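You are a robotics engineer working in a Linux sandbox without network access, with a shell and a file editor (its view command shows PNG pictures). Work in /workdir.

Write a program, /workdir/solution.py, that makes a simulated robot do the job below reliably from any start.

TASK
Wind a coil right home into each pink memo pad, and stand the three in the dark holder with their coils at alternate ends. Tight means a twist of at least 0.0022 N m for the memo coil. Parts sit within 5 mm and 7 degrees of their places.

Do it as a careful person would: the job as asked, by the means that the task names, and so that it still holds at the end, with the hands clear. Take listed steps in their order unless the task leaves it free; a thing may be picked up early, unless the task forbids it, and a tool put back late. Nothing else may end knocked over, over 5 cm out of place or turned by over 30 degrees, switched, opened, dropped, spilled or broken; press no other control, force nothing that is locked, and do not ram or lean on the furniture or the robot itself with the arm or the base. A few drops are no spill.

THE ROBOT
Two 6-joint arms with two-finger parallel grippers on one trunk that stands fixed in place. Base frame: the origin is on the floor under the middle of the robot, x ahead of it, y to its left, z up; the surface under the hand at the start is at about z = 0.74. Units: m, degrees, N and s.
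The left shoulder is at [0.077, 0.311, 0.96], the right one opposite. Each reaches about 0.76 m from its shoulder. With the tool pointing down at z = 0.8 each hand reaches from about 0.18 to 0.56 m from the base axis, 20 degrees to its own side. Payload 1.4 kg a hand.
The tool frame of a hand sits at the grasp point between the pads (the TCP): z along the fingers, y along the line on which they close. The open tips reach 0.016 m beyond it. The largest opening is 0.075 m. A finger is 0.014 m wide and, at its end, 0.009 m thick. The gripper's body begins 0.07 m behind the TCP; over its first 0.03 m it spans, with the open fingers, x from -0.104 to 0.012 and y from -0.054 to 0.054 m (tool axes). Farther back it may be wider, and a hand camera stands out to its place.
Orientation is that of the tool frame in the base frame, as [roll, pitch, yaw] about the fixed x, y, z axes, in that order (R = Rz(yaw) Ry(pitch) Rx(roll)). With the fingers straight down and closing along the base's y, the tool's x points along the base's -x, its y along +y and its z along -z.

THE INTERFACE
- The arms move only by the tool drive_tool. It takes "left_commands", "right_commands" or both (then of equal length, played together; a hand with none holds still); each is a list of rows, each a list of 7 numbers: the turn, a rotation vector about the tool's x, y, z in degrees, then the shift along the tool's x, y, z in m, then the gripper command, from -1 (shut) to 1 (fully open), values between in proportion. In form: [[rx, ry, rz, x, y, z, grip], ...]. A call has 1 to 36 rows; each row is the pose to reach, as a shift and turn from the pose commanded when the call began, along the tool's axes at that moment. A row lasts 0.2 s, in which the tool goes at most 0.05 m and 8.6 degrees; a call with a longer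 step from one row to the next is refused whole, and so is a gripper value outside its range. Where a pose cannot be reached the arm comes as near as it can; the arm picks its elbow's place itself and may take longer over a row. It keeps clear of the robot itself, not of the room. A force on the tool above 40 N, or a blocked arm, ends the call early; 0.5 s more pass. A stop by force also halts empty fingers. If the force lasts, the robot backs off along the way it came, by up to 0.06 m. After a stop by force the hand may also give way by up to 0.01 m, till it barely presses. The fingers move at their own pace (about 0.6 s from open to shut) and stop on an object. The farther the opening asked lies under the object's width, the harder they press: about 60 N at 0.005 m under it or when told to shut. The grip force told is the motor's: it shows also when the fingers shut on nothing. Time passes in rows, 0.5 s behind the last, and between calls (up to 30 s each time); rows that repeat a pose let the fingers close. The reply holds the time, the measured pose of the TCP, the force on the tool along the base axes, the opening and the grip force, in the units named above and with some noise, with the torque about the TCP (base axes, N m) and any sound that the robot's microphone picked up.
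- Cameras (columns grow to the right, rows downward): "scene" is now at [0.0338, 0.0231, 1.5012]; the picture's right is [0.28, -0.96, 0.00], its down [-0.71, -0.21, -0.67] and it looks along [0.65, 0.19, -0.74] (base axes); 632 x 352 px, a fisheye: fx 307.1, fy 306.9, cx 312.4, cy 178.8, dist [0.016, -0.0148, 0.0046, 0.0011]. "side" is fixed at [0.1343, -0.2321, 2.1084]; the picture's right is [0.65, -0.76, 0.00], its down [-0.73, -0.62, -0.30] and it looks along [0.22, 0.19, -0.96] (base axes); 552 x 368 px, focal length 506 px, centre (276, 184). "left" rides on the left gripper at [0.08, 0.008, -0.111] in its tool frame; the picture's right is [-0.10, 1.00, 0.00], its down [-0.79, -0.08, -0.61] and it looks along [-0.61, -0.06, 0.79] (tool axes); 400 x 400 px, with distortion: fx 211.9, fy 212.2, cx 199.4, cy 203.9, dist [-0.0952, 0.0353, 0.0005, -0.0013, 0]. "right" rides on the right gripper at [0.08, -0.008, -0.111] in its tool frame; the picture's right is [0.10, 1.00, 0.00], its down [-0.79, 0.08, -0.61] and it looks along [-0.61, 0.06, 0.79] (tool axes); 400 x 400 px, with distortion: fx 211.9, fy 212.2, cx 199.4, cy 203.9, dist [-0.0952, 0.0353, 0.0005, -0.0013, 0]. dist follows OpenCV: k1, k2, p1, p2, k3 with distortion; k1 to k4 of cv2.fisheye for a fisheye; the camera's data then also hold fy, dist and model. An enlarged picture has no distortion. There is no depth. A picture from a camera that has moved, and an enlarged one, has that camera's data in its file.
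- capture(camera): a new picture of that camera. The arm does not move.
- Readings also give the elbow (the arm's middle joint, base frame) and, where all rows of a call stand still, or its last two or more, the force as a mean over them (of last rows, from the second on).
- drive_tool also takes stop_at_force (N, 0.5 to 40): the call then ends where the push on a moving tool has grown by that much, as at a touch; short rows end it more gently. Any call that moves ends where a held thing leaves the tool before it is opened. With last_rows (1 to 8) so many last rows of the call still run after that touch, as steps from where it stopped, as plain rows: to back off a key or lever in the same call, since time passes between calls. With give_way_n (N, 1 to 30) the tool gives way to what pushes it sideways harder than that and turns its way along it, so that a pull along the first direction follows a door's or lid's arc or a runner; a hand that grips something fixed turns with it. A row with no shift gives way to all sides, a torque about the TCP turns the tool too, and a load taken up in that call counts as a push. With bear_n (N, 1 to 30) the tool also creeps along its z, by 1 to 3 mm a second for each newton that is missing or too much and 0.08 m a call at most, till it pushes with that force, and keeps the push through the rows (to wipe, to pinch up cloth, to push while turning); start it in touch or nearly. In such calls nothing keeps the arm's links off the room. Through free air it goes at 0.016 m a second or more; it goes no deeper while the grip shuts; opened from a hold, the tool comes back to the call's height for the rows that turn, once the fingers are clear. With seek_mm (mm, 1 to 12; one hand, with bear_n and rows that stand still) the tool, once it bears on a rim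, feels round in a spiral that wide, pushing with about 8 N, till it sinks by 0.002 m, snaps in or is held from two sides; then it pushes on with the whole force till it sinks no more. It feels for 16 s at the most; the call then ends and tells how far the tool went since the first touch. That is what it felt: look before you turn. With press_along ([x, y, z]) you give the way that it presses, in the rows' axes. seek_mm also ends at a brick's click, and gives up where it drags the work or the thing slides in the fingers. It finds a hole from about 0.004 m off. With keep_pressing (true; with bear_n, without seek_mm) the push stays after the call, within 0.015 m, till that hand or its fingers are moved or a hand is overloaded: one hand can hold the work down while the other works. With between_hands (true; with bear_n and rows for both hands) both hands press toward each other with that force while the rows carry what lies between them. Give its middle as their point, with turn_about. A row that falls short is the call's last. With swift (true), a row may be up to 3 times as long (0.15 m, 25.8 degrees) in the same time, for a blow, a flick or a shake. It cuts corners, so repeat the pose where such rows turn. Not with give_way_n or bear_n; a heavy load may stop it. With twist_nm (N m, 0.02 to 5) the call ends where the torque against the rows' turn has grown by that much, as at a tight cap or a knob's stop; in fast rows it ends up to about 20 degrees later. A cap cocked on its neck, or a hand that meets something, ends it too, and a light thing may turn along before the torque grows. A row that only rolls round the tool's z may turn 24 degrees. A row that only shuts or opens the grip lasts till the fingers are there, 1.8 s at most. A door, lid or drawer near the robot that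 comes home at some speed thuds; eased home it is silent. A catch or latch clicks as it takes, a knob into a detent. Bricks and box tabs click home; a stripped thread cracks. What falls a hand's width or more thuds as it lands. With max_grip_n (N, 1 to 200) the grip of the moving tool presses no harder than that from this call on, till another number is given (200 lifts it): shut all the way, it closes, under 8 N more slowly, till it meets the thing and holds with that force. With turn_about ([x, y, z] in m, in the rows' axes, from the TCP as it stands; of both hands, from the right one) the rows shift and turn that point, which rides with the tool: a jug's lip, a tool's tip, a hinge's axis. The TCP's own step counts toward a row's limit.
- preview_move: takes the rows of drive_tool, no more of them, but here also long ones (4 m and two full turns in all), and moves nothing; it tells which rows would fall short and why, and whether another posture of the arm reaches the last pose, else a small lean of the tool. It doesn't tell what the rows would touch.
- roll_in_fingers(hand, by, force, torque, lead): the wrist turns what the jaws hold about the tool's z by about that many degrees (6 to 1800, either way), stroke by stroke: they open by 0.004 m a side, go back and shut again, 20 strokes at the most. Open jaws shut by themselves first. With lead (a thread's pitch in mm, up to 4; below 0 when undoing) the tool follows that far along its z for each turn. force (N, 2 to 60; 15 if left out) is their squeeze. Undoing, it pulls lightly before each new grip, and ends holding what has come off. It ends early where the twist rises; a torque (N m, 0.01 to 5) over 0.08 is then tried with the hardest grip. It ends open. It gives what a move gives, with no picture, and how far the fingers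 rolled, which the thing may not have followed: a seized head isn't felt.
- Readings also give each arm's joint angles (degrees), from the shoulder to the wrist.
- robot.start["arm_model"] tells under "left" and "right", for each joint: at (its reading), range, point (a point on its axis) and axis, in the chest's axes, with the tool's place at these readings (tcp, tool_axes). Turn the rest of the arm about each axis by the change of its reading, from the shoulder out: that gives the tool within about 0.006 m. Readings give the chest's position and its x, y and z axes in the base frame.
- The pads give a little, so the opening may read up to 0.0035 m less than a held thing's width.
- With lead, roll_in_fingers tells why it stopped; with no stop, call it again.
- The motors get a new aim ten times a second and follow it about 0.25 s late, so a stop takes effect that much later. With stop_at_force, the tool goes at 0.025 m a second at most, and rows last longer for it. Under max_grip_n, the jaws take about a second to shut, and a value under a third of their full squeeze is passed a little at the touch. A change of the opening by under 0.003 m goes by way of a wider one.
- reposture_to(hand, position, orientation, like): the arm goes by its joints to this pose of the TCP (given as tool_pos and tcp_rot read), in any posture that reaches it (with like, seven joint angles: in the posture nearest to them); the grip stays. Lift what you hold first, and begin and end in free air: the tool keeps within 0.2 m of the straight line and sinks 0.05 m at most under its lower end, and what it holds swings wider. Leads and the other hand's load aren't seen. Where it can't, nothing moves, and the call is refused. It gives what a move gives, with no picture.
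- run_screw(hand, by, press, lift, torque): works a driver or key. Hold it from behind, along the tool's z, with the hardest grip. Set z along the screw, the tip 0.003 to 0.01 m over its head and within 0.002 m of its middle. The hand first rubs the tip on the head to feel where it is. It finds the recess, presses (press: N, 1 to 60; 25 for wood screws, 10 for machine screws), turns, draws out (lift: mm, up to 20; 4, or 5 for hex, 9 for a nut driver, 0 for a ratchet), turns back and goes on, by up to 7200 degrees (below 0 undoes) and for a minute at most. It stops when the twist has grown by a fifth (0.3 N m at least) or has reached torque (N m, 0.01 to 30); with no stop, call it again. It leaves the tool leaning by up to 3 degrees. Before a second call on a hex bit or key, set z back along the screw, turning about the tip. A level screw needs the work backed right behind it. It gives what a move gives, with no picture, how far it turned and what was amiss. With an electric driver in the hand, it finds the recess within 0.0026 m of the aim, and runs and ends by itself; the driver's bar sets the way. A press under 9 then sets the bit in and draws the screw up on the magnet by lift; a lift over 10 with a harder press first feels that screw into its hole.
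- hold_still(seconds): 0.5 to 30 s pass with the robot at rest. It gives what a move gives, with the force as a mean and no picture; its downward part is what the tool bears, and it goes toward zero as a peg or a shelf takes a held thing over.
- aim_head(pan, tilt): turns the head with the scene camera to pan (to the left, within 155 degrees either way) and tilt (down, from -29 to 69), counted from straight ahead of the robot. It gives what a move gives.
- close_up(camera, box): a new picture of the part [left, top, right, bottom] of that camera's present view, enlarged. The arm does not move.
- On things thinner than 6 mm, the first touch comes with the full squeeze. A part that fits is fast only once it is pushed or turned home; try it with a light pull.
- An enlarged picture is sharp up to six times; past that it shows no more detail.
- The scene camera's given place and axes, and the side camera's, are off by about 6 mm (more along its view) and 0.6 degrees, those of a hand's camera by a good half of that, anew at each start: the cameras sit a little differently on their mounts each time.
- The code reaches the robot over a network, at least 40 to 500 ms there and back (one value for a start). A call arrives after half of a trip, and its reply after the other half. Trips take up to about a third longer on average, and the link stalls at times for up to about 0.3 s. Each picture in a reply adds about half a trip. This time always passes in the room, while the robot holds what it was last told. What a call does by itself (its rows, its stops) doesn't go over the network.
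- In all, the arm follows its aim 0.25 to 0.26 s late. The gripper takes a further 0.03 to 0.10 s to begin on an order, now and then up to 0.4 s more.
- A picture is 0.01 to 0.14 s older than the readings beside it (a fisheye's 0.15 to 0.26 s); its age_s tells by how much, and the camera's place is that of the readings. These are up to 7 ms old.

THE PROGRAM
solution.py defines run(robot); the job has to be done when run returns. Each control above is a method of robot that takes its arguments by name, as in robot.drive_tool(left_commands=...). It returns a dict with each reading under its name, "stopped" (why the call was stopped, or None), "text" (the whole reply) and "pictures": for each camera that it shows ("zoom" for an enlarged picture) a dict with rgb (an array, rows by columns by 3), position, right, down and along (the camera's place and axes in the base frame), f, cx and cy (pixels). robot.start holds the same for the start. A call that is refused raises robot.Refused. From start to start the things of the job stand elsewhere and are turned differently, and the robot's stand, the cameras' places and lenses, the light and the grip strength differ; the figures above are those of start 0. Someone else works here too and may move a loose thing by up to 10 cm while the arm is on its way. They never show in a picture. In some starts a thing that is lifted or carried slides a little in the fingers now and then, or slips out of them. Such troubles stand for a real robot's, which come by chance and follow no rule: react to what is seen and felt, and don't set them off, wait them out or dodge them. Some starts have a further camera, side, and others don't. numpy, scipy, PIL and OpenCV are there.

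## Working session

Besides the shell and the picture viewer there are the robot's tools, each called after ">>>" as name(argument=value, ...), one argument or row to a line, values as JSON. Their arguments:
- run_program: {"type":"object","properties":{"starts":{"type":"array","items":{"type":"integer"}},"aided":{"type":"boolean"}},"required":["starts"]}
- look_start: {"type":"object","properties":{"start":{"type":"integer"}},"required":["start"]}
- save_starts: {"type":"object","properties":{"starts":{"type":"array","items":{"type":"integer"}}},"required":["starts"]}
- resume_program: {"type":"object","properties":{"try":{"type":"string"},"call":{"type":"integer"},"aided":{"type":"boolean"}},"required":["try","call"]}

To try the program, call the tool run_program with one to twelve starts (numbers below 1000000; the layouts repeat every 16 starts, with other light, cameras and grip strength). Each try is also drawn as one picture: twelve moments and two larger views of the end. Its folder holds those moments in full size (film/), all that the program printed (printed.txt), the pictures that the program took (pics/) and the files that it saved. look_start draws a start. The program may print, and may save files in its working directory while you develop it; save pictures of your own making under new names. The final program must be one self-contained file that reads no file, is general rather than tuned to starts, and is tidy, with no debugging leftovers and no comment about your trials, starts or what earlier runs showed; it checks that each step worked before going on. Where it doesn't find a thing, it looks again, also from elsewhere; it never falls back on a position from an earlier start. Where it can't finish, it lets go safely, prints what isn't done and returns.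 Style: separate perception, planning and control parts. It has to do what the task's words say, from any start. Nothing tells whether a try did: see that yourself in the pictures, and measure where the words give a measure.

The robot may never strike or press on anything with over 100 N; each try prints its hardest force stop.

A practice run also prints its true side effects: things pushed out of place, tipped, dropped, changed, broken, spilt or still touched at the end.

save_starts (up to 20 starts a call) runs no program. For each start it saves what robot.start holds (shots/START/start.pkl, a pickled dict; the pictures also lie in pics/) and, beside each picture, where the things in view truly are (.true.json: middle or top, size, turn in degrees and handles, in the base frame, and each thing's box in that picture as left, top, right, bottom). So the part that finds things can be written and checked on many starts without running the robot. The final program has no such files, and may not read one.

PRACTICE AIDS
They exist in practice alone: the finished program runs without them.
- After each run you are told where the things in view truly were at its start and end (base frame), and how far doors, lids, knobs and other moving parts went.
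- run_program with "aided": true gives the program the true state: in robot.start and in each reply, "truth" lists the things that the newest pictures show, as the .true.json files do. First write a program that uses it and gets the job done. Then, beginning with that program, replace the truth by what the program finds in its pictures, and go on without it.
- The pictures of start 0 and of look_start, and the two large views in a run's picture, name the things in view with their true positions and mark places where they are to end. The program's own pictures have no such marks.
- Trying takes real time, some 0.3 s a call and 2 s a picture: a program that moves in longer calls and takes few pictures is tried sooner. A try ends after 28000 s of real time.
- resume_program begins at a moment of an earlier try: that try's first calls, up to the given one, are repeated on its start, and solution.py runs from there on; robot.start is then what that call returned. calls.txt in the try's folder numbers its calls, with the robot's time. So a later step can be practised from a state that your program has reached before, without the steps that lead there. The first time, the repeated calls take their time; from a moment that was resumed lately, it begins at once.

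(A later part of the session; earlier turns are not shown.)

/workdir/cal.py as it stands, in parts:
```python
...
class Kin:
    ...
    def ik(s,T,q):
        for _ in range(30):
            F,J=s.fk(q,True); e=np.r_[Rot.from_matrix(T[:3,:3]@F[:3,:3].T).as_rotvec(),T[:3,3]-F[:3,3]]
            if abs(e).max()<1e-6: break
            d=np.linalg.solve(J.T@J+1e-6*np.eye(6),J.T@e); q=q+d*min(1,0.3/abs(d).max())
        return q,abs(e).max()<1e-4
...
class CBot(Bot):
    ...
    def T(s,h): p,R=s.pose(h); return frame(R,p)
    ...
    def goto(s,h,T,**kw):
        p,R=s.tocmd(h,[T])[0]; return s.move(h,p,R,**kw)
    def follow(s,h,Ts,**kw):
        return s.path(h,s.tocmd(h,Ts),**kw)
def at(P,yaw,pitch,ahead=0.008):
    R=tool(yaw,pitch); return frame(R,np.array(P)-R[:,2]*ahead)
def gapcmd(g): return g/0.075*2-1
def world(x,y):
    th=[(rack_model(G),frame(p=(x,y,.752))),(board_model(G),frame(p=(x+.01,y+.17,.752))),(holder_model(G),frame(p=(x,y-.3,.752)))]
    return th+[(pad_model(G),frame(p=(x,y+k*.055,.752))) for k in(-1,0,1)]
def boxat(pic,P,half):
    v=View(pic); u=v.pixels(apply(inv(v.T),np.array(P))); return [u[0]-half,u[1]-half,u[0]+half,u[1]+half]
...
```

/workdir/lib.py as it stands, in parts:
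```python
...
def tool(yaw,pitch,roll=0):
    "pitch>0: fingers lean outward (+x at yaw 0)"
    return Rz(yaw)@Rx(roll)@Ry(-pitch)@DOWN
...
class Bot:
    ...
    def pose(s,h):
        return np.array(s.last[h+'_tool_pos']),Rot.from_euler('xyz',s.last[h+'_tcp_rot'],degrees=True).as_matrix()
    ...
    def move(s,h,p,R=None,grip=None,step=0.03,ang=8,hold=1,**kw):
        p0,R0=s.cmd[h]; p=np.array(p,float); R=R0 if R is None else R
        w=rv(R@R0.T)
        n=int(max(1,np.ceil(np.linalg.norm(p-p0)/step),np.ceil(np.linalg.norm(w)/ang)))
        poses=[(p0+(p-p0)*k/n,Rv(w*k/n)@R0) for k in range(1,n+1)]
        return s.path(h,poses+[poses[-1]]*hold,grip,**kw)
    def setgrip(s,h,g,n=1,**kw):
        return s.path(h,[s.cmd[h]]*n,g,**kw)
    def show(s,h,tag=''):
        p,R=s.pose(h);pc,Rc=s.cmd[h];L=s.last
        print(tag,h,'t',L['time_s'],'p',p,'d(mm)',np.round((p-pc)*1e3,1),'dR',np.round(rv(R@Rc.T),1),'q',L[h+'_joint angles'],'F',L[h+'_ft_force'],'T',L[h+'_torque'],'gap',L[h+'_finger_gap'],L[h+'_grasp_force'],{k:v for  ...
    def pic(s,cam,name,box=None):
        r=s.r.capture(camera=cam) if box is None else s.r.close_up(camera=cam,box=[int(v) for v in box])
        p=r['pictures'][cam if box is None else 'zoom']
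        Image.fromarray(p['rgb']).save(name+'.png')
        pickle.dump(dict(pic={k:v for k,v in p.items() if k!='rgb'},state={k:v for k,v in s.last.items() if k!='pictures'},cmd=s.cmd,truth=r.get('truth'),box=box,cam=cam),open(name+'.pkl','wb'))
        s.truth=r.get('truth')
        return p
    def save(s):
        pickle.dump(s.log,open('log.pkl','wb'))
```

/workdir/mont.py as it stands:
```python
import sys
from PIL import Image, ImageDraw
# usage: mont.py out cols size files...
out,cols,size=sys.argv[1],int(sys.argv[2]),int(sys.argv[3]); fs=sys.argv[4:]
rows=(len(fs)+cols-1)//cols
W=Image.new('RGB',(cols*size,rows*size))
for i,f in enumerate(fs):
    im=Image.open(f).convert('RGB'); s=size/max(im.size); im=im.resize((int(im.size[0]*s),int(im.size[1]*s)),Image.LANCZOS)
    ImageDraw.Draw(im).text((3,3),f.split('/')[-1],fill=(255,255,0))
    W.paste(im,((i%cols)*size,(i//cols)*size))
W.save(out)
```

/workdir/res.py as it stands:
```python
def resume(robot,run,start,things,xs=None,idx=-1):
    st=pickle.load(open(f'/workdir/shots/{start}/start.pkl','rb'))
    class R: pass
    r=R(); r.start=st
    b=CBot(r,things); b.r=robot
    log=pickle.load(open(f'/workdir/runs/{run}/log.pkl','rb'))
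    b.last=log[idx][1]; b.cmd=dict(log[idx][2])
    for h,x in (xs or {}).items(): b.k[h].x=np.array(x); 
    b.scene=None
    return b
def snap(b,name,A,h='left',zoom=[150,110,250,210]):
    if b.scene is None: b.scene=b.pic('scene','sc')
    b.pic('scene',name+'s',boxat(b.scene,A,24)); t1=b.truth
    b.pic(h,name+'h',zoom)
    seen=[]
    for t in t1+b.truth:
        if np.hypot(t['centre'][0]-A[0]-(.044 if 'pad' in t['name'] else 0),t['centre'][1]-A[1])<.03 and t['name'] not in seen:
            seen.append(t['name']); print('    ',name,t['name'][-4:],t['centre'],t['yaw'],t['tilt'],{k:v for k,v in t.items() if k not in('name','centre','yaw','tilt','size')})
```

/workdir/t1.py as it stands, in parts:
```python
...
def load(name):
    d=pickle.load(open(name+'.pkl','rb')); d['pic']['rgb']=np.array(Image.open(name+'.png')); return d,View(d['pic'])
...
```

```bash
cd /workdir; grep -v pictures runs/010_start10/printed.txt | cut -c1-230 | head -32; python3 -c "
import pickle
L=pickle.load(open('runs/010_start10/log.pkl','rb'))
ks=set()
for l in L: ks|=set(l[1])
print(ks)"; cd runs/010_start10; python3 ../../mont.py ../../pics/m.png 4 480 t3s.png t6s.png t7_1s.png t9_2s.png t3h.png t6h.png t7_1h.png t9_2h.png
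```

```text
turned left t 151.9 p [0.4221 0.2342 0.8548] d(mm) [-0.7  0.   0.2] dR [-0.3  0.   0.3] q [10.3, 26.8, 0.0, 99.2, 58.9, 76.2, -111.7] F [-1.9, 1.3, -0.1] T [-0.02, 0.04, 0.0] gap 0.0139 10.8 {}
     t0  pad [0.465, 0.235, 0.782] 1.0 0 {'foot_top_z': [0.753, 0.811]}
     t0 coil [0.421, 0.234, 0.822] -154.0 0 {'foot_top_z': [0.784, 0.86]}
turned left t 169.6 p [0.4227 0.2342 0.8507] d(mm) [-0.1  0.   0.5] dR [-0.2 -0.1  0.3] q [10.4, 27.1, 0.0, 99.7, 57.9, 76.3, -111.7] F [1.2, 0.4, 0.0] T [-0.01, 0.04, -0.01] gap 0.0136 11.4 {}
     t1  pad [0.466, 0.235, 0.781] 0.0 0 {'foot_top_z': [0.752, 0.81]}
     t1 coil [0.422, 0.235, 0.817] 1.0 0 {'foot_top_z': [0.779, 0.855]}
turned left t 186.6 p [0.4219 0.2349 0.8461] d(mm) [-1.   0.7  0.2] dR [-0.3 -0.1  0.4] q [10.2, 27.3, 0.0, 100.5, 56.8, 76.2, -111.7] F [-0.8, 0.6, 0.2] T [0.01, 0.04, 0.02] gap 0.0143 6.2 {}
     t2  pad [0.465, 0.234, 0.782] 0.0 0 {'foot_top_z': [0.752, 0.811]}
     t2 coil [0.421, 0.235, 0.813] 156.0 1 {'foot_top_z': [0.775, 0.851]}
turned left t 203.5 p [0.4223 0.2347 0.8424] d(mm) [-0.6  0.5  0.8] dR [-0.3  0.   0.3] q [10.2, 27.8, 0.0, 100.6, 56.4, 76.2, -111.8] F [-1.8, -0.1, 0.3] T [0.03, 0.03, 0.01] gap 0.0136 9.3 {}
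     t3  pad [0.466, 0.234, 0.782] 0.0 0 {'foot_top_z': [0.753, 0.811]}
     t3 coil [0.421, 0.234, 0.81] -49.0 0 {'foot_top_z': [0.772, 0.848]}
turned left t 220.4 p [0.4226 0.2344 0.8375] d(mm) [-0.3  0.2  0.2] dR [-0.5  0.   0.4] q [10.2, 28.3, 0.0, 101.1, 55.4, 76.1, -111.7] F [-0.3, 0.1, -0.3] T [0.01, 0.02, 0.03] gap 0.0138 10.6 {}
     t4  pad [0.466, 0.235, 0.782] 0.0 0 {'foot_top_z': [0.753, 0.811]}
     t4 coil [0.422, 0.235, 0.805] 105.0 0 {'foot_top_z': [0.767, 0.843]}
turned left t 237.9 p [0.4227 0.2348 0.8334] d(mm) [-0.3  0.6  0.5] dR [-0.3  0.   0.3] q [10.2, 28.8, 0.0, 101.3, 54.7, 76.2, -111.8] F [-0.8, -0.4, 1.1] T [0.01, 0.07, 0.0] gap 0.0136 6.1 {}
     t5  pad [0.466, 0.234, 0.782] 0.0 0 {'foot_top_z': [0.753, 0.811]}
     t5 coil [0.422, 0.234, 0.8] -100.0 0 {'foot_top_z': [0.762, 0.838]}
turned left t 254.6 p [0.4226 0.2348 0.833 ] d(mm) [-0.4  0.6  0.4] dR [-0.4 -0.   0.1] q [10.2, 28.7, 0.0, 101.5, 54.6, 76.2, -112.1] F [-1.6, -0.3, -0.9] T [0.04, 0.03, 0.05] gap 0.0144 7.0 {}
     t6  pad [0.466, 0.235, 0.782] 0.0 0 {'foot_top_z': [0.752, 0.811]}
     t6 coil [0.422, 0.235, 0.796] 54.0 0 {'foot_top_z': [0.758, 0.834]}
turned left t 268.5 p [0.4195 0.2346 0.8361] d(mm) [0.5 1.8 0.6] dR [ 0.1 -0.   0.2] q [10.8, 23.7, 0.0, 108.9, 34.0, 98.3, 28.5] F [-0.8, 0.3, 1.1] T [0.03, -0.02, 0.02] gap 0.0137 10.6 {}
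     t7_0  pad [0.465, 0.235, 0.781] -1.0 0 {'foot_top_z': [0.752, 0.81]}
     t7_0 coil [0.421, 0.235, 0.794] -11.0 0 {'foot_top_z': [0.756, 0.832]}
turned left t 272.5 p [0.4206 0.2356 0.8344] d(mm) [0.1 0.8 0.4] dR [ 0.4 -0.1  0.4] q [10.6, 24.1, 0.0, 108.6, 35.2, 81.4, -39.7] F [-0.6, -1.1, 1.5] T [-0.02, 0.01, 0.02] gap 0.0137 10.1 {}
     t7_1  pad [0.465, 0.235, 0.781] -1.0 1 {'foot_top_z': [0.752, 0.81]}
     t7_1 coil [0.421, 0.235, 0.793] -81.0 1 {'foot_top_z': [0.754, 0.831]}
turned left t 276.5 p [0.4224 0.2345 0.8336] d(mm) [-0.6  0.3  1. ] dR [-0.  -0.   0.5] q [10.4, 28.7, 0.0, 101.6, 54.5, 76.4, -111.5] F [1.3, -0.2, 3.5] T [-0.02, 0.04, 0.04] gap 0.0142 5.3 {}
     t7_2  pad [0.465, 0.235, 0.781] -1.0 0 {'foot_top_z': [0.752, 0.81]}
     t7_2 coil [0.421, 0.236, 0.792] -90.0 0 {'foot_top_z': [0.754, 0.83]}
turned left t 290.6 p [0.4191 0.2346 0.8358] d(mm) [0.1 1.8 0.3] dR [ 0.1 -0.   0.4] q [10.8, 23.6, 0.0, 109.1, 33.8, 98.2, 28.7] F [-0.5, -0.5, 1.5] T [0.02, 0.01, 0.07] gap 0.0141 8.7 {}
     t8_0  pad [0.466, 0.235, 0.781] -1.0 0 {'foot_top_z': [0.752, 0.81]}
{'right_ft_force', 'chest position', 'right_tcp_rot', 'right_mean force', 'left_grasp_force', 'left_mean force', 'right_finger_gap', 'time_s', 'head pan, tilt', 'left_tool_pos', 'left_elbow', 'left_joint angles', 'text', 'left_finger_gap', 'chest axes', 'left_ft_force', 'truth', "left joints allow a turn about the tool's z of", 'right_tool_pos', 'right_grasp_force', 'stopped', 'left_tcp_rot', 'left_torque', 'right_joint angles', 'right_elbow', 'right_torque'}
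```

View /workdir/pics/m.png

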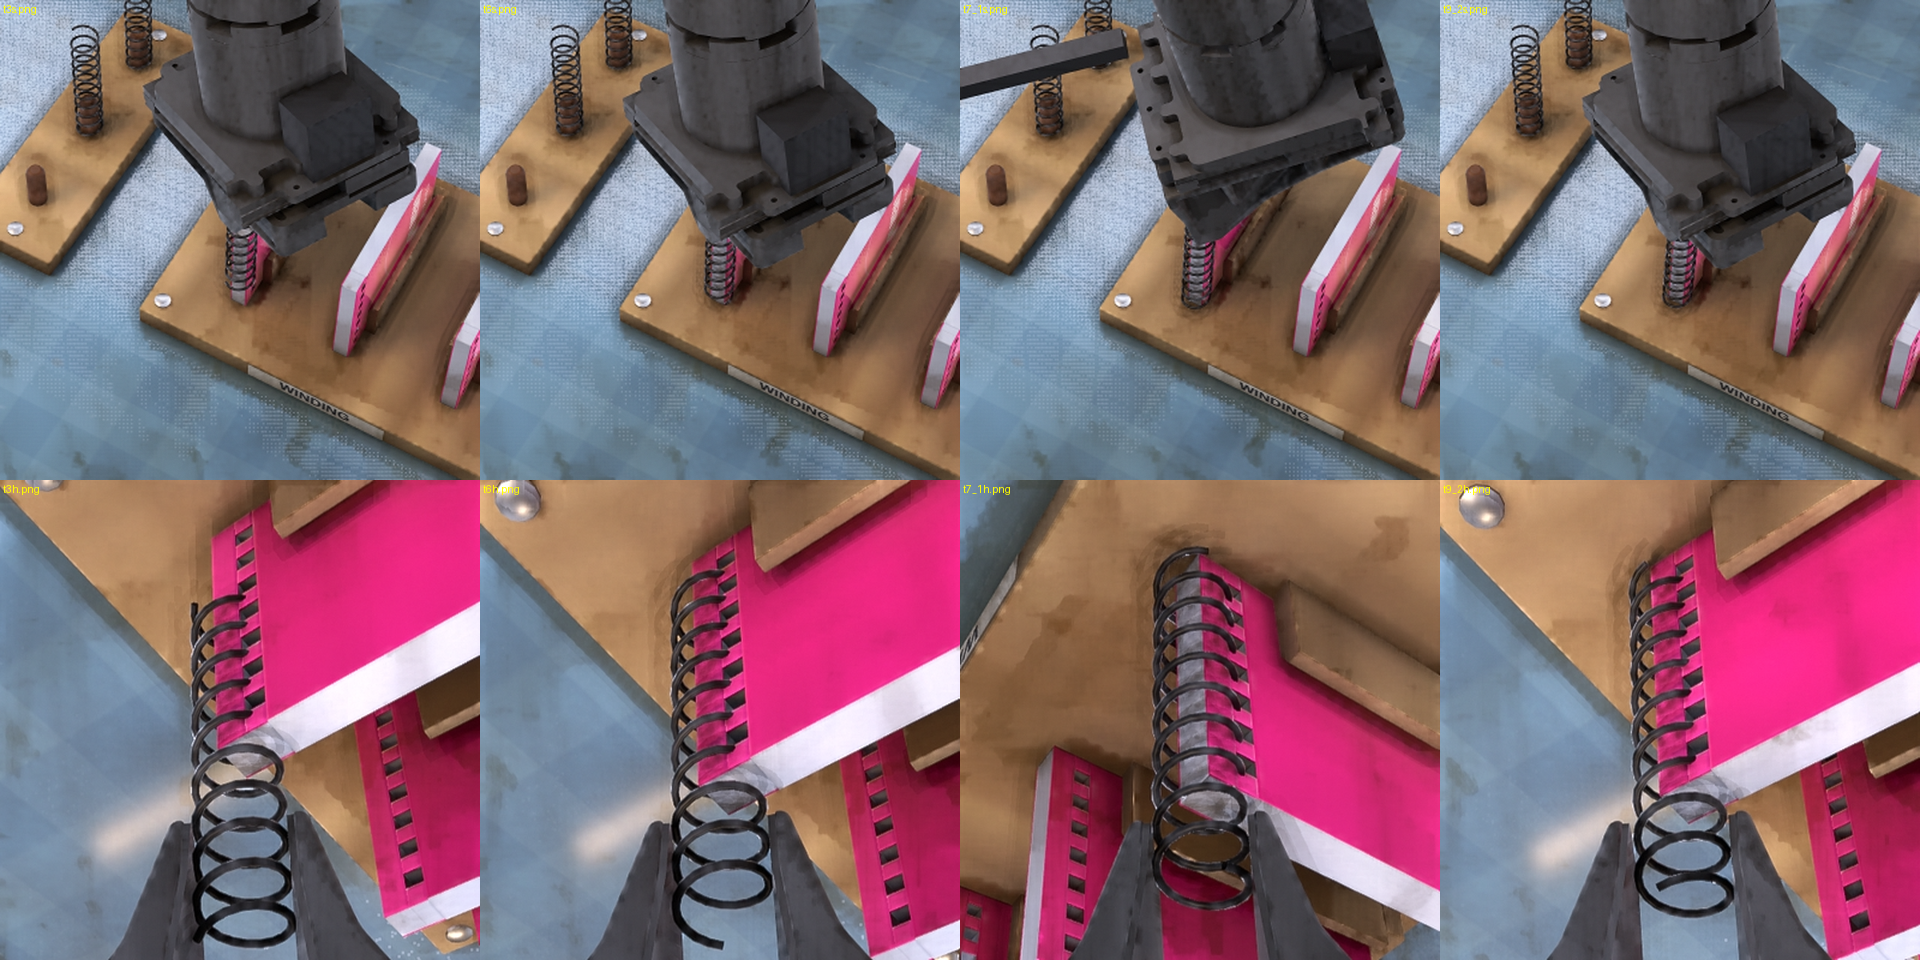

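```bash
cd /workdir; for r in 006_start10 006_start3 007_start10 008_start10 009_start10 010_start10; do stat -c '%y %n' runs/$r/solution.py runs/$r/film.png; done; cat lib.py vis.py cal.py > dev.py; cat > reach.py <<'EOF'
from dev import *
st=pickle.load(open('shots/0/start.pkl','rb'))
K={h:Kin(st,h) for h in('left','right')}
def ok(h,T):
    k=K[h]; s=1 if h=='left' else -1
    p=T[:3,3]; az=np.arctan2(p[1]-.3*s,p[0]-.06); yaw=np.arctan2(-T[0,1],T[1,1])
    q0=np.array([-s*az,.6,1.4,.8,1.57,s*((yaw-az+np.pi)%(2*np.pi)-np.pi)])
    q,good=k.ik(T,q0); q=np.degrees(q)
    return good and q[2]>28 and abs(q[3])<82 and abs(q[5])<112,q
if __name__=='__main__':
  for name,P in (('L0 p1',(.471,-.025)),('L0 p2',(.471,.03)),('L2 p1',(.471,.025)),('L0 p3',(.471,.085))):
    for z in(.865,.845,.825):
        out=[]
        for pt in(15,20,25,30,35):
            ys=[y for y in range(-160,120,5) if ok('left',at([*P,z],y,pt))[0]]
            out.append(f'{pt}:{(min(ys),max(ys),len(ys)*5) if ys else None}')
        print(name,z,*out)
  print('coil 3'); 
  for z in(.795,.85,.87):
    print(z,[(pt,ok('left',at([.575,.2,z],-10,pt))[0]) for pt in(15,20,25,30,35)])
  print('pads')
  for h,lay in(('left',[(.515,-.025),(.515,.03),(.515,.025),(.515,.085)]),('right',[(.515,-.025),(.515,.03),(.515,.085),(.515,.135),(.465,.125),(.515,-.27),(.515,-.136),(.465,-.086)])):
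    for x,y in lay:
        print(h,x,y,[(z,min([pt for pt in range(0,61,5) if ok(h,at([x,y,z],0,pt))[0]] or [None])) for z in(.797,.83,.87)])
EOF
python3 reach.py
```

```text
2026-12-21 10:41:59.297421366 +0000 runs/006_start10/solution.py
1970-01-01 00:00:00.000000000 +0000 runs/006_start10/film.png
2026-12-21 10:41:59.232167375 +0000 runs/006_start3/solution.py
1970-01-01 00:00:00.000000000 +0000 runs/006_start3/film.png
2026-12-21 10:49:05.871441748 +0000 runs/007_start10/solution.py
1970-01-01 00:00:00.000000000 +0000 runs/007_start10/film.png
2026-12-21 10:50:42.549678966 +0000 runs/008_start10/solution.py
1970-01-01 00:00:00.000000000 +0000 runs/008_start10/film.png
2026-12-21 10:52:17.823724740 +0000 runs/009_start10/solution.py
1970-01-01 00:00:00.000000000 +0000 runs/009_start10/film.png
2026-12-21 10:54:06.064946307 +0000 runs/010_start10/solution.py
1970-01-01 00:00:00.000000000 +0000 runs/010_start10/film.png
L0 p1 0.865 15:(-80, 0, 85) 20:(-105, 25, 135) 25:(-110, 35, 150) 30:(-115, 35, 155) 35:(-115, 35, 155)
L0 p1 0.845 15:(-95, 20, 120) 20:(-110, 35, 150) 25:(-115, 40, 160) 30:(-115, 40, 160) 35:(-115, 40, 160)
L0 p1 0.825 15:(-110, 35, 150) 20:(-120, 40, 165) 25:(-120, 40, 165) 30:(-120, 45, 170) 35:(-120, 45, 170)
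L0 p2 0.865 15:(-130, 60, 195) 20:(-125, 55, 185) 25:(-120, 55, 180) 30:(-120, 55, 180) 35:(-120, 50, 175)
L0 p2 0.845 15:(-140, 75, 220) 20:(-130, 65, 200) 25:(-125, 60, 190) 30:(-125, 55, 185) 35:(-120, 55, 180)
L0 p2 0.825 15:(-140, 75, 220) 20:(-140, 70, 215) 25:(-130, 65, 200) 30:(-130, 60, 195) 35:(-125, 60, 190)
L2 p1 0.865 15:(-125, 60, 190) 20:(-120, 55, 180) 25:(-120, 55, 180) 30:(-120, 50, 175) 35:(-120, 50, 175)
L2 p1 0.845 15:(-135, 70, 210) 20:(-130, 60, 195) 25:(-125, 60, 190) 30:(-125, 55, 185) 35:(-120, 55, 180)
L2 p1 0.825 15:(-140, 75, 220) 20:(-135, 70, 210) 25:(-130, 65, 200) 30:(-125, 60, 190) 35:(-125, 55, 185)
L0 p3 0.865 15:(-135, 80, 220) 20:(-135, 80, 220) 25:(-125, 70, 200) 30:(-125, 65, 195) 35:(-120, 65, 190)
L0 p3 0.845 15:(-135, 80, 220) 20:(-135, 80, 220) 25:(-130, 75, 210) 30:(-125, 70, 200) 35:(-125, 70, 200)
L0 p3 0.825 15:(-135, 80, 220) 20:(-135, 80, 220) 25:(-130, 75, 210) 30:(-130, 75, 210) 35:(-125, 70, 200)
coil 3
0.795 [(15, np.True_), (20, np.True_), (25, np.True_), (30, np.True_), (35, np.True_)]
0.85 [(15, np.True_), (20, np.True_), (25, np.True_), (30, np.True_), (35, np.True_)]
0.87 [(15, np.True_), (20, np.True_), (25, np.True_), (30, np.True_), (35, np.True_)]
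pads
left 0.515 -0.025 [(0.797, 20), (0.83, 25), (0.87, 25)]
left 0.515 0.03 [(0.797, 15), (0.83, 15), (0.87, 20)]
left 0.515 0.025 [(0.797, 15), (0.83, 15), (0.87, 20)]
left 0.515 0.085 [(0.797, 5), (0.83, 10), (0.87, 10)]
right 0.515 -0.025 [(0.797, 15), (0.83, 15), (0.87, 20)]
right 0.515 0.03 [(0.797, 25), (0.83, 25), (0.87, 30)]
right 0.515 0.085 [(0.797, 35), (0.83, 35), (0.87, 40)]
right 0.515 0.135 [(0.797, 45), (0.83, 50), (0.87, 50)]
right 0.465 0.125 [(0.797, 35), (0.83, 35), (0.87, 40)]
right 0.515 -0.27 [(0.797, 0), (0.83, 0), (0.87, 5)]
right 0.515 -0.136 [(0.797, 5), (0.83, 5), (0.87, 5)]
right 0.465 -0.086 [(0.797, 0), (0.83, 0), (0.87, 0)]
```

```bash
cd /workdir; cat > e7.py <<'EOF'
def run(robot):
    X,Y=.465,.18
    b=CBot(robot,world(X,Y)); h='left'
    try:
        b.move(h,[.30,.25,.86],tool(0,0))
        for g in(.075,.045,.015,0):
            b.setgrip(h,gapcmd(g),3); b.show(h)
            b.pic(h,f'f{int(g*1000)}'); b.pic(h,f'f{int(g*1000)}z',[120,130,280,290])
        b.setgrip(h,gapcmd(.015),3)
        b.move(h,[.36,.12,.90],tool(0,0))
        b.move('right',[.36,-.04,.88],tool(80,45),grip=gapcmd(.075))
        p=b.pic('right','r0'); b.pic('right','r0z',boxat(p,[.37,.12,.93],45))
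        b.move(h,[.36,.14,.90],tool(60,0)); b.move(h,[.36,.14,.90],tool(90,0))
        p=b.pic('right','r1'); b.pic('right','r1z',boxat(p,[.36,.14,.93],45))
    finally: b.save()
EOF
cat lib.py vis.py cal.py e7.py > solution.py
```

```text
(no output)
```

>>> run_program(
  starts=[10],
  aided=true,
)

```text
start 10: the program ran to its end; ended at 28 s after 22 calls; force stops 0; side effects: none; picture: runs/011_start10/film.png
truly, at the start (base frame, m): punched memo pad middle [0.465, 0.125, 0.781], turned 0.0 degrees; punched memo pad middle [0.465, 0.18, 0.781], turned 0.0 degrees; punched memo pad middle [0.465, 0.235, 0.781], turned 0.0 degrees; memo coil middle [0.425, 0.35, 0.79], turned -90.0 degrees; memo coil middle [0.475, 0.35, 0.79], turned -90.0 degrees; memo coil middle [0.525, 0.35, 0.79], turned -90.0 degrees
truly, at the end (base frame, m): punched memo pad middle [0.465, 0.125, 0.781], turned 0.0 degrees; punched memo pad middle [0.465, 0.18, 0.781], turned 0.0 degrees; punched memo pad middle [0.465, 0.235, 0.781], turned 0.0 degrees; memo coil middle [0.425, 0.35, 0.79], turned -90.0 degrees; memo coil middle [0.475, 0.35, 0.79], turned -90.0 degrees; memo coil middle [0.525, 0.35, 0.79], turned -90.0 degrees; leaflet middle [0.765, -0.017, 0.873], turned -103.0 degrees
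 left t 4.5 p [0.2981 0.2494 0.8613] d(mm) [-1.9 -0.6  1.3] dR [-0.1  0.3 -0.2] q [10.1, 9.9, 0.0, 122.0, 48.4, 89.8, 9.9] F [-0.4, 1.0, -0.5] T [-0.05, 0.01, 0.02] gap 0.0751 0.1 {}
 left t 7.3 p [0.2984 0.2489 0.8605] d(mm) [-1.6 -1.1  0.5] dR [-0.2  0.  -0.3] q [10.2, 9.8, 0.0, 122.3, 48.0, 89.8, 9.9] F [0.4, -0.7, -0.7] T [-0.02, 0.01, 0.03] gap 0.045 0.0 {}
 left t 10.2 p [0.2986 0.2501 0.8604] d(mm) [-1.4  0.1  0.4] dR [-0.3  0.1  0.1] q [9.9, 9.8, 0.0, 122.2, 48.0, 89.7, 9.9] F [-0.6, -0.7, 0.4] T [0.01, 0.02, -0.03] gap 0.0151 0.1 {}
 left t 13.0 p [0.2992 0.2502 0.8606] d(mm) [-0.8  0.2  0.6] dR [-0.3 -0.   0.1] q [9.8, 9.9, 0.0, 122.1, 48.0, 89.7, 9.9] F [-0.6, -0.4, 0.5] T [0.01, -0.01, 0.02] gap 0.0002 42.6 {}
```

```bash
cd /workdir/runs/011_start10; python3 ../../mont.py ../../pics/m.png 4 480 f75z.png f45z.png f15z.png f0z.png r0.png r0z.png r1.png r1z.png
```

```text
(no output)
```

View /workdir/pics/m.png

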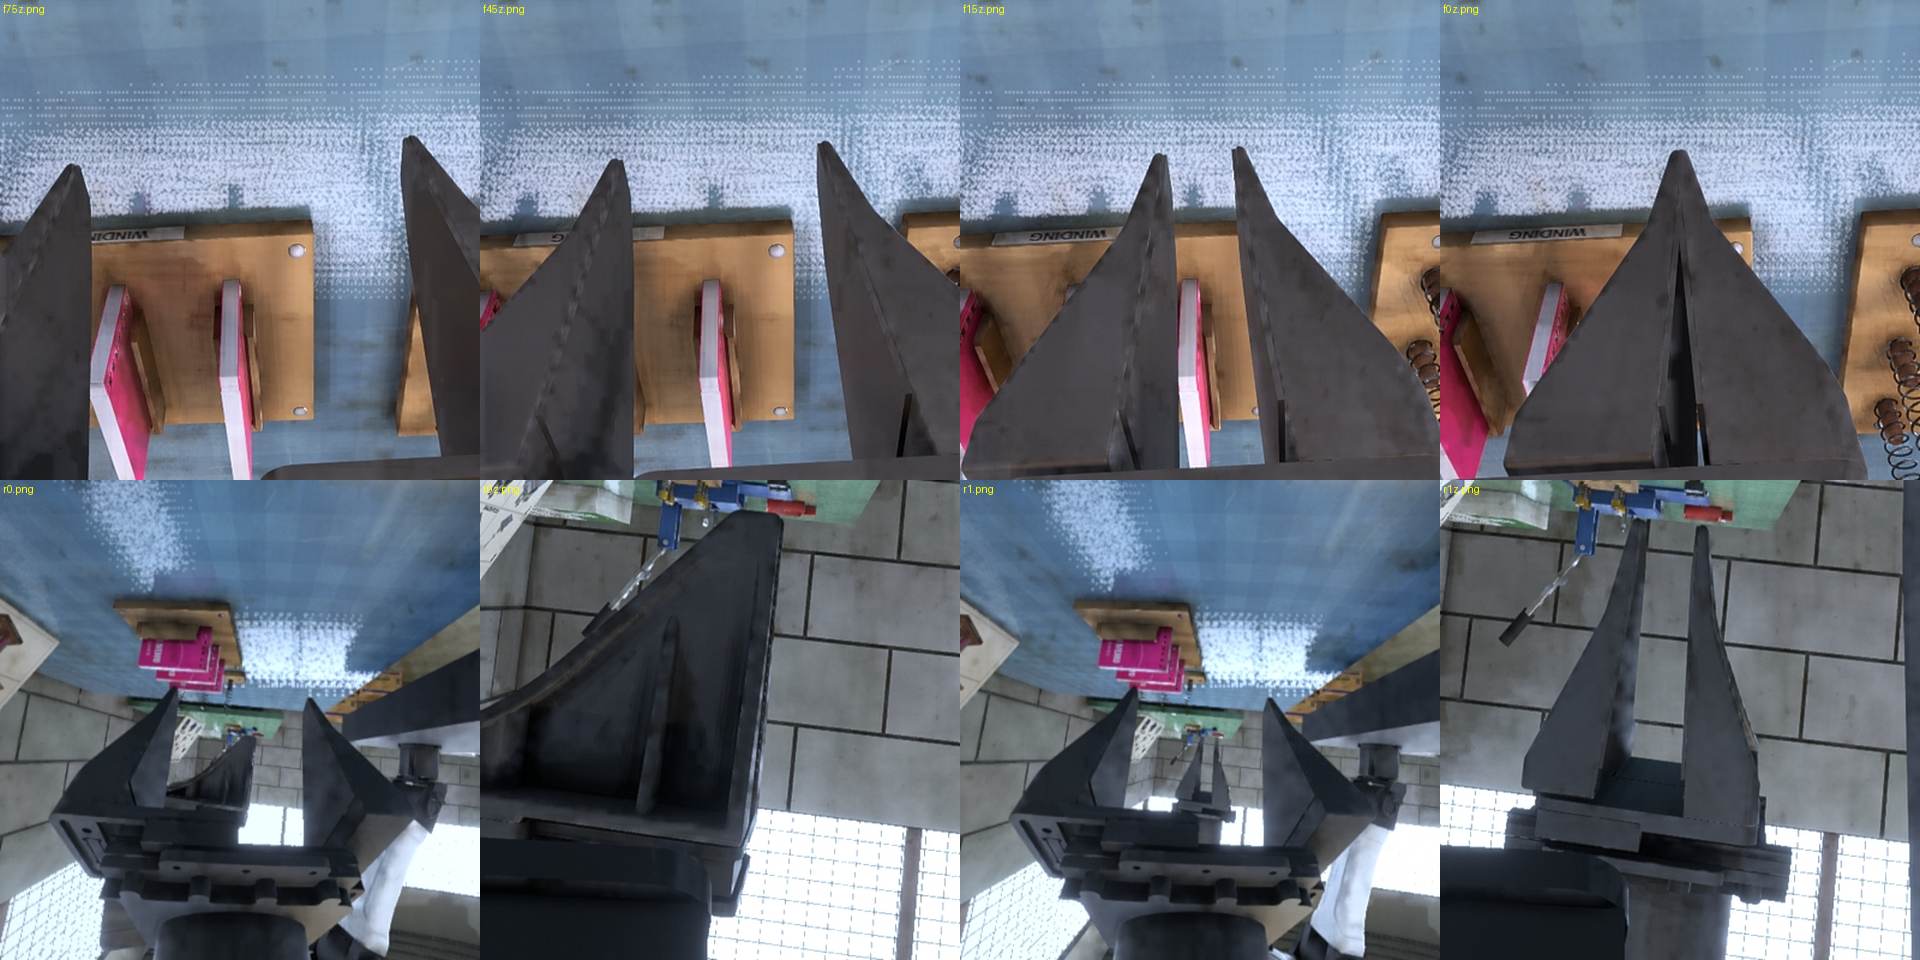

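```bash
cd /workdir; cat > e8.py <<'EOF'
def run(robot):
    X,Y=.465,.18; h='left'
    b=resume(robot,'007_start10',10,world(X,Y),{h:pickle.load(open('/workdir/runs/007_start10/x.pkl','rb'))})
    b.grip[h]=-1
    def st(tag):
        T=robot.close_up(camera=h,box=[100,50,300,250])['truth']
        s=''
        for t in T:
            if abs(t['centre'][1]-.235)<.02: s+=f" {t['name'][-4:]} {t['centre'][:2]} foot {t['foot_top_z'][0]} y{t['yaw']} t{t['tilt']}"
        print(tag,s,'F',b.last[h+'_ft_force'],'dz %.1f'%((b.pose(h)[0]-b.cmd[h][0])[2]*1e3))
    try:
        for dx,dy,y0 in((0,0,70),(0,0,-50),(0,2.5,20),(3,0,20),(-2,0,20)):
            A=np.array([X-.044+dx*1e-3,Y+.055+dy*1e-3,0]); print('--',dx,dy,y0)
            b.follow(h,[at(A+[0,0,.875],a,15) for a in np.linspace(0,y0,10)])
            z=.8645
            b.goto(h,at(A+[0,0,z+max(y0,0)/360*.0076],y0,15),step=.002); st('down')
            b.follow(h,[at(A+[0,0,z+a/360*.0076],a,15) for a in np.linspace(y0,-110,24)]); st('turned')
            b.goto(h,at(A+[0,0,z+.004],-110,15),step=.002); st('pulled')
            b.goto(h,at(A+[0,0,z-.001],-110,15),step=.002)
            b.follow(h,[at(A+[0,0,z+.002+a/360*.0076],a,15) for a in np.linspace(-110,70,24)])
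            b.goto(h,at(A+[0,0,.875],70,15),step=.002); st('off')
            b.follow(h,[at(A+[0,0,.875],a,15) for a in np.linspace(70,0,10)])
    finally: b.save()
EOF
cat lib.py vis.py cal.py res.py e8.py > solution.py
```

```text
(no output)
```

>>> resume_program(
  try="007_start10",
  call=23,
  aided=true,
)

```text
start 10: the program ran to its end; ended at 174 s after 60 calls; force stops 0; side effects: memo coil is still touched; picture: runs/012_start10/film.png
truly, at the start (base frame, m): punched memo pad middle [0.465, 0.125, 0.781], turned 0.0 degrees; punched memo pad middle [0.465, 0.18, 0.781], turned 0.0 degrees; punched memo pad middle [0.465, 0.235, 0.781], turned 0.0 degrees; memo coil middle [0.425, 0.35, 0.79], turned -90.0 degrees; memo coil middle [0.475, 0.35, 0.79], turned -90.0 degrees; memo coil middle [0.525, 0.35, 0.79], turned -90.0 degrees
truly, at the end (base frame, m): punched memo pad middle [0.465, 0.125, 0.781], turned 0.0 degrees; punched memo pad middle [0.465, 0.18, 0.781], turned 0.0 degrees; punched memo pad middle [0.461, 0.235, 0.781], turned 0.0 degrees; memo coil middle [0.418, 0.235, 0.856], turned -75.0 degrees; memo coil middle [0.475, 0.35, 0.79], turned -90.0 degrees; memo coil middle [0.525, 0.35, 0.79], turned -90.0 degrees; leaflet middle [0.765, -0.017, 0.873], turned -103.0 degrees
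-- 0 0 70
down   pad [0.464, 0.235] foot 0.752 y1.0 t0 coil [0.42, 0.235] foot 0.808 y-20.0 t0 F [-0.3, 0.8, -0.1] dz 1.0
turned   pad [0.465, 0.234] foot 0.752 y0.0 t0 coil [0.42, 0.234] foot 0.804 y160.0 t0 F [-2.7, 0.3, 1.4] dz 0.6
pulled   pad [0.465, 0.235] foot 0.756 y0.0 t0 coil [0.42, 0.234] foot 0.808 y160.0 t0 F [0.9, -0.1, -0.8] dz -1.2
off   pad [0.465, 0.235] foot 0.752 y1.0 t0 coil [0.421, 0.234] foot 0.815 y-20.0 t0 F [-0.4, -0.5, -0.6] dz -0.5
-- 0 0 -50
down   pad [0.464, 0.235] foot 0.752 y0.0 t0 coil [0.42, 0.235] foot 0.807 y-139.0 t0 F [0.6, 0.6, 6.7] dz 2.1
turned   pad [0.464, 0.235] foot 0.752 y0.0 t0 coil [0.42, 0.235] foot 0.806 y161.0 t1 F [-1.6, 0.6, 5.5] dz 2.4
pulled   pad [0.464, 0.235] foot 0.755 y-1.0 t0 coil [0.42, 0.235] foot 0.809 y161.0 t0 F [-0.3, 1.3, 0.4] dz 0.0
off   pad [0.465, 0.235] foot 0.752 y0.0 t0 coil [0.421, 0.235] foot 0.815 y-20.0 t0 F [0.1, -0.4, -0.1] dz -1.0
-- 0 2.5 20
down   pad [0.464, 0.235] foot 0.752 y-1.0 t0 coil [0.42, 0.236] foot 0.808 y-69.0 t0 F [0.2, 0.1, 3.9] dz 1.6
turned   pad [0.464, 0.235] foot 0.752 y-1.0 t0 coil [0.42, 0.235] foot 0.805 y161.0 t0 F [0.3, -0.8, 5.1] dz 1.3
pulled   pad [0.464, 0.235] foot 0.755 y-1.0 t0 coil [0.42, 0.235] foot 0.808 y161.0 t0 F [1.2, 0.0, 0.0] dz -1.6
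off   pad [0.464, 0.235] foot 0.752 y-1.0 t0 coil [0.421, 0.237] foot 0.816 y-19.0 t0 F [0.3, 0.4, 0.5] dz 0.7
-- 3 0 20
down   pad [0.464, 0.235] foot 0.752 y-1.0 t0 coil [0.423, 0.234] foot 0.81 y-70.0 t0 F [1.3, -0.8, 8.4] dz 3.2
turned   pad [0.465, 0.235] foot 0.752 y-1.0 t0 coil [0.428, 0.234] foot 0.809 y176.0 t2 F [0.2, -0.1, 7.8] dz 3.0
pulled   pad [0.465, 0.235] foot 0.752 y-1.0 t0 coil [0.425, 0.235] foot 0.811 y176.0 t2 F [-0.2, -0.2, -0.4] dz -0.8
off   pad [0.465, 0.235] foot 0.752 y-1.0 t0 coil [0.423, 0.233] foot 0.817 y-4.0 t2 F [0.3, 0.5, -1.2] dz -1.1
-- -2 0 20
down   pad [0.465, 0.235] foot 0.752 y-1.0 t0 coil [0.417, 0.233] foot 0.81 y-55.0 t2 F [0.8, -0.1, 2.3] dz 1.2
turned   pad [0.464, 0.235] foot 0.752 y-1.0 t1 coil [0.419, 0.235] foot 0.806 y175.0 t1 F [-1.4, 0.4, -0.3] dz 0.2
pulled   pad [0.463, 0.235] foot 0.756 y-1.0 t0 coil [0.419, 0.235] foot 0.81 y175.0 t0 F [-0.2, -0.2, -1.0] dz -1.6
off   pad [0.461, 0.235] foot 0.752 y0.0 t0 coil [0.418, 0.234] foot 0.817 y-5.0 t0 F [-0.2, 0.0, -0.8] dz -1.3
```

```bash
cd /workdir; cat runs/012_start10/printed.txt
```

```text
-- 0 0 70
down   pad [0.464, 0.235] foot 0.752 y1.0 t0 coil [0.42, 0.235] foot 0.808 y-20.0 t0 F [-0.3, 0.8, -0.1] dz 1.0
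turned   pad [0.465, 0.234] foot 0.752 y0.0 t0 coil [0.42, 0.234] foot 0.804 y160.0 t0 F [-2.7, 0.3, 1.4] dz 0.6
pulled   pad [0.465, 0.235] foot 0.756 y0.0 t0 coil [0.42, 0.234] foot 0.808 y160.0 t0 F [0.9, -0.1, -0.8] dz -1.2
off   pad [0.465, 0.235] foot 0.752 y1.0 t0 coil [0.421, 0.234] foot 0.815 y-20.0 t0 F [-0.4, -0.5, -0.6] dz -0.5
-- 0 0 -50
down   pad [0.464, 0.235] foot 0.752 y0.0 t0 coil [0.42, 0.235] foot 0.807 y-139.0 t0 F [0.6, 0.6, 6.7] dz 2.1
turned   pad [0.464, 0.235] foot 0.752 y0.0 t0 coil [0.42, 0.235] foot 0.806 y161.0 t1 F [-1.6, 0.6, 5.5] dz 2.4
pulled   pad [0.464, 0.235] foot 0.755 y-1.0 t0 coil [0.42, 0.235] foot 0.809 y161.0 t0 F [-0.3, 1.3, 0.4] dz 0.0
off   pad [0.465, 0.235] foot 0.752 y0.0 t0 coil [0.421, 0.235] foot 0.815 y-20.0 t0 F [0.1, -0.4, -0.1] dz -1.0
-- 0 2.5 20
down   pad [0.464, 0.235] foot 0.752 y-1.0 t0 coil [0.42, 0.236] foot 0.808 y-69.0 t0 F [0.2, 0.1, 3.9] dz 1.6
turned   pad [0.464, 0.235] foot 0.752 y-1.0 t0 coil [0.42, 0.235] foot 0.805 y161.0 t0 F [0.3, -0.8, 5.1] dz 1.3
pulled   pad [0.464, 0.235] foot 0.755 y-1.0 t0 coil [0.42, 0.235] foot 0.808 y161.0 t0 F [1.2, 0.0, 0.0] dz -1.6
off   pad [0.464, 0.235] foot 0.752 y-1.0 t0 coil [0.421, 0.237] foot 0.816 y-19.0 t0 F [0.3, 0.4, 0.5] dz 0.7
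-- 3 0 20
down   pad [0.464, 0.235] foot 0.752 y-1.0 t0 coil [0.423, 0.234] foot 0.81 y-70.0 t0 F [1.3, -0.8, 8.4] dz 3.2
turned   pad [0.465, 0.235] foot 0.752 y-1.0 t0 coil [0.428, 0.234] foot 0.809 y176.0 t2 F [0.2, -0.1, 7.8] dz 3.0
pulled   pad [0.465, 0.235] foot 0.752 y-1.0 t0 coil [0.425, 0.235] foot 0.811 y176.0 t2 F [-0.2, -0.2, -0.4] dz -0.8
off   pad [0.465, 0.235] foot 0.752 y-1.0 t0 coil [0.423, 0.233] foot 0.817 y-4.0 t2 F [0.3, 0.5, -1.2] dz -1.1
-- -2 0 20
down   pad [0.465, 0.235] foot 0.752 y-1.0 t0 coil [0.417, 0.233] foot 0.81 y-55.0 t2 F [0.8, -0.1, 2.3] dz 1.2
turned   pad [0.464, 0.235] foot 0.752 y-1.0 t1 coil [0.419, 0.235] foot 0.806 y175.0 t1 F [-1.4, 0.4, -0.3] dz 0.2
pulled   pad [0.463, 0.235] foot 0.756 y-1.0 t0 coil [0.419, 0.235] foot 0.81 y175.0 t0 F [-0.2, -0.2, -1.0] dz -1.6
off   pad [0.461, 0.235] foot 0.752 y0.0 t0 coil [0.418, 0.234] foot 0.817 y-5.0 t0 F [-0.2, 0.0, -0.8] dz -1.3
```

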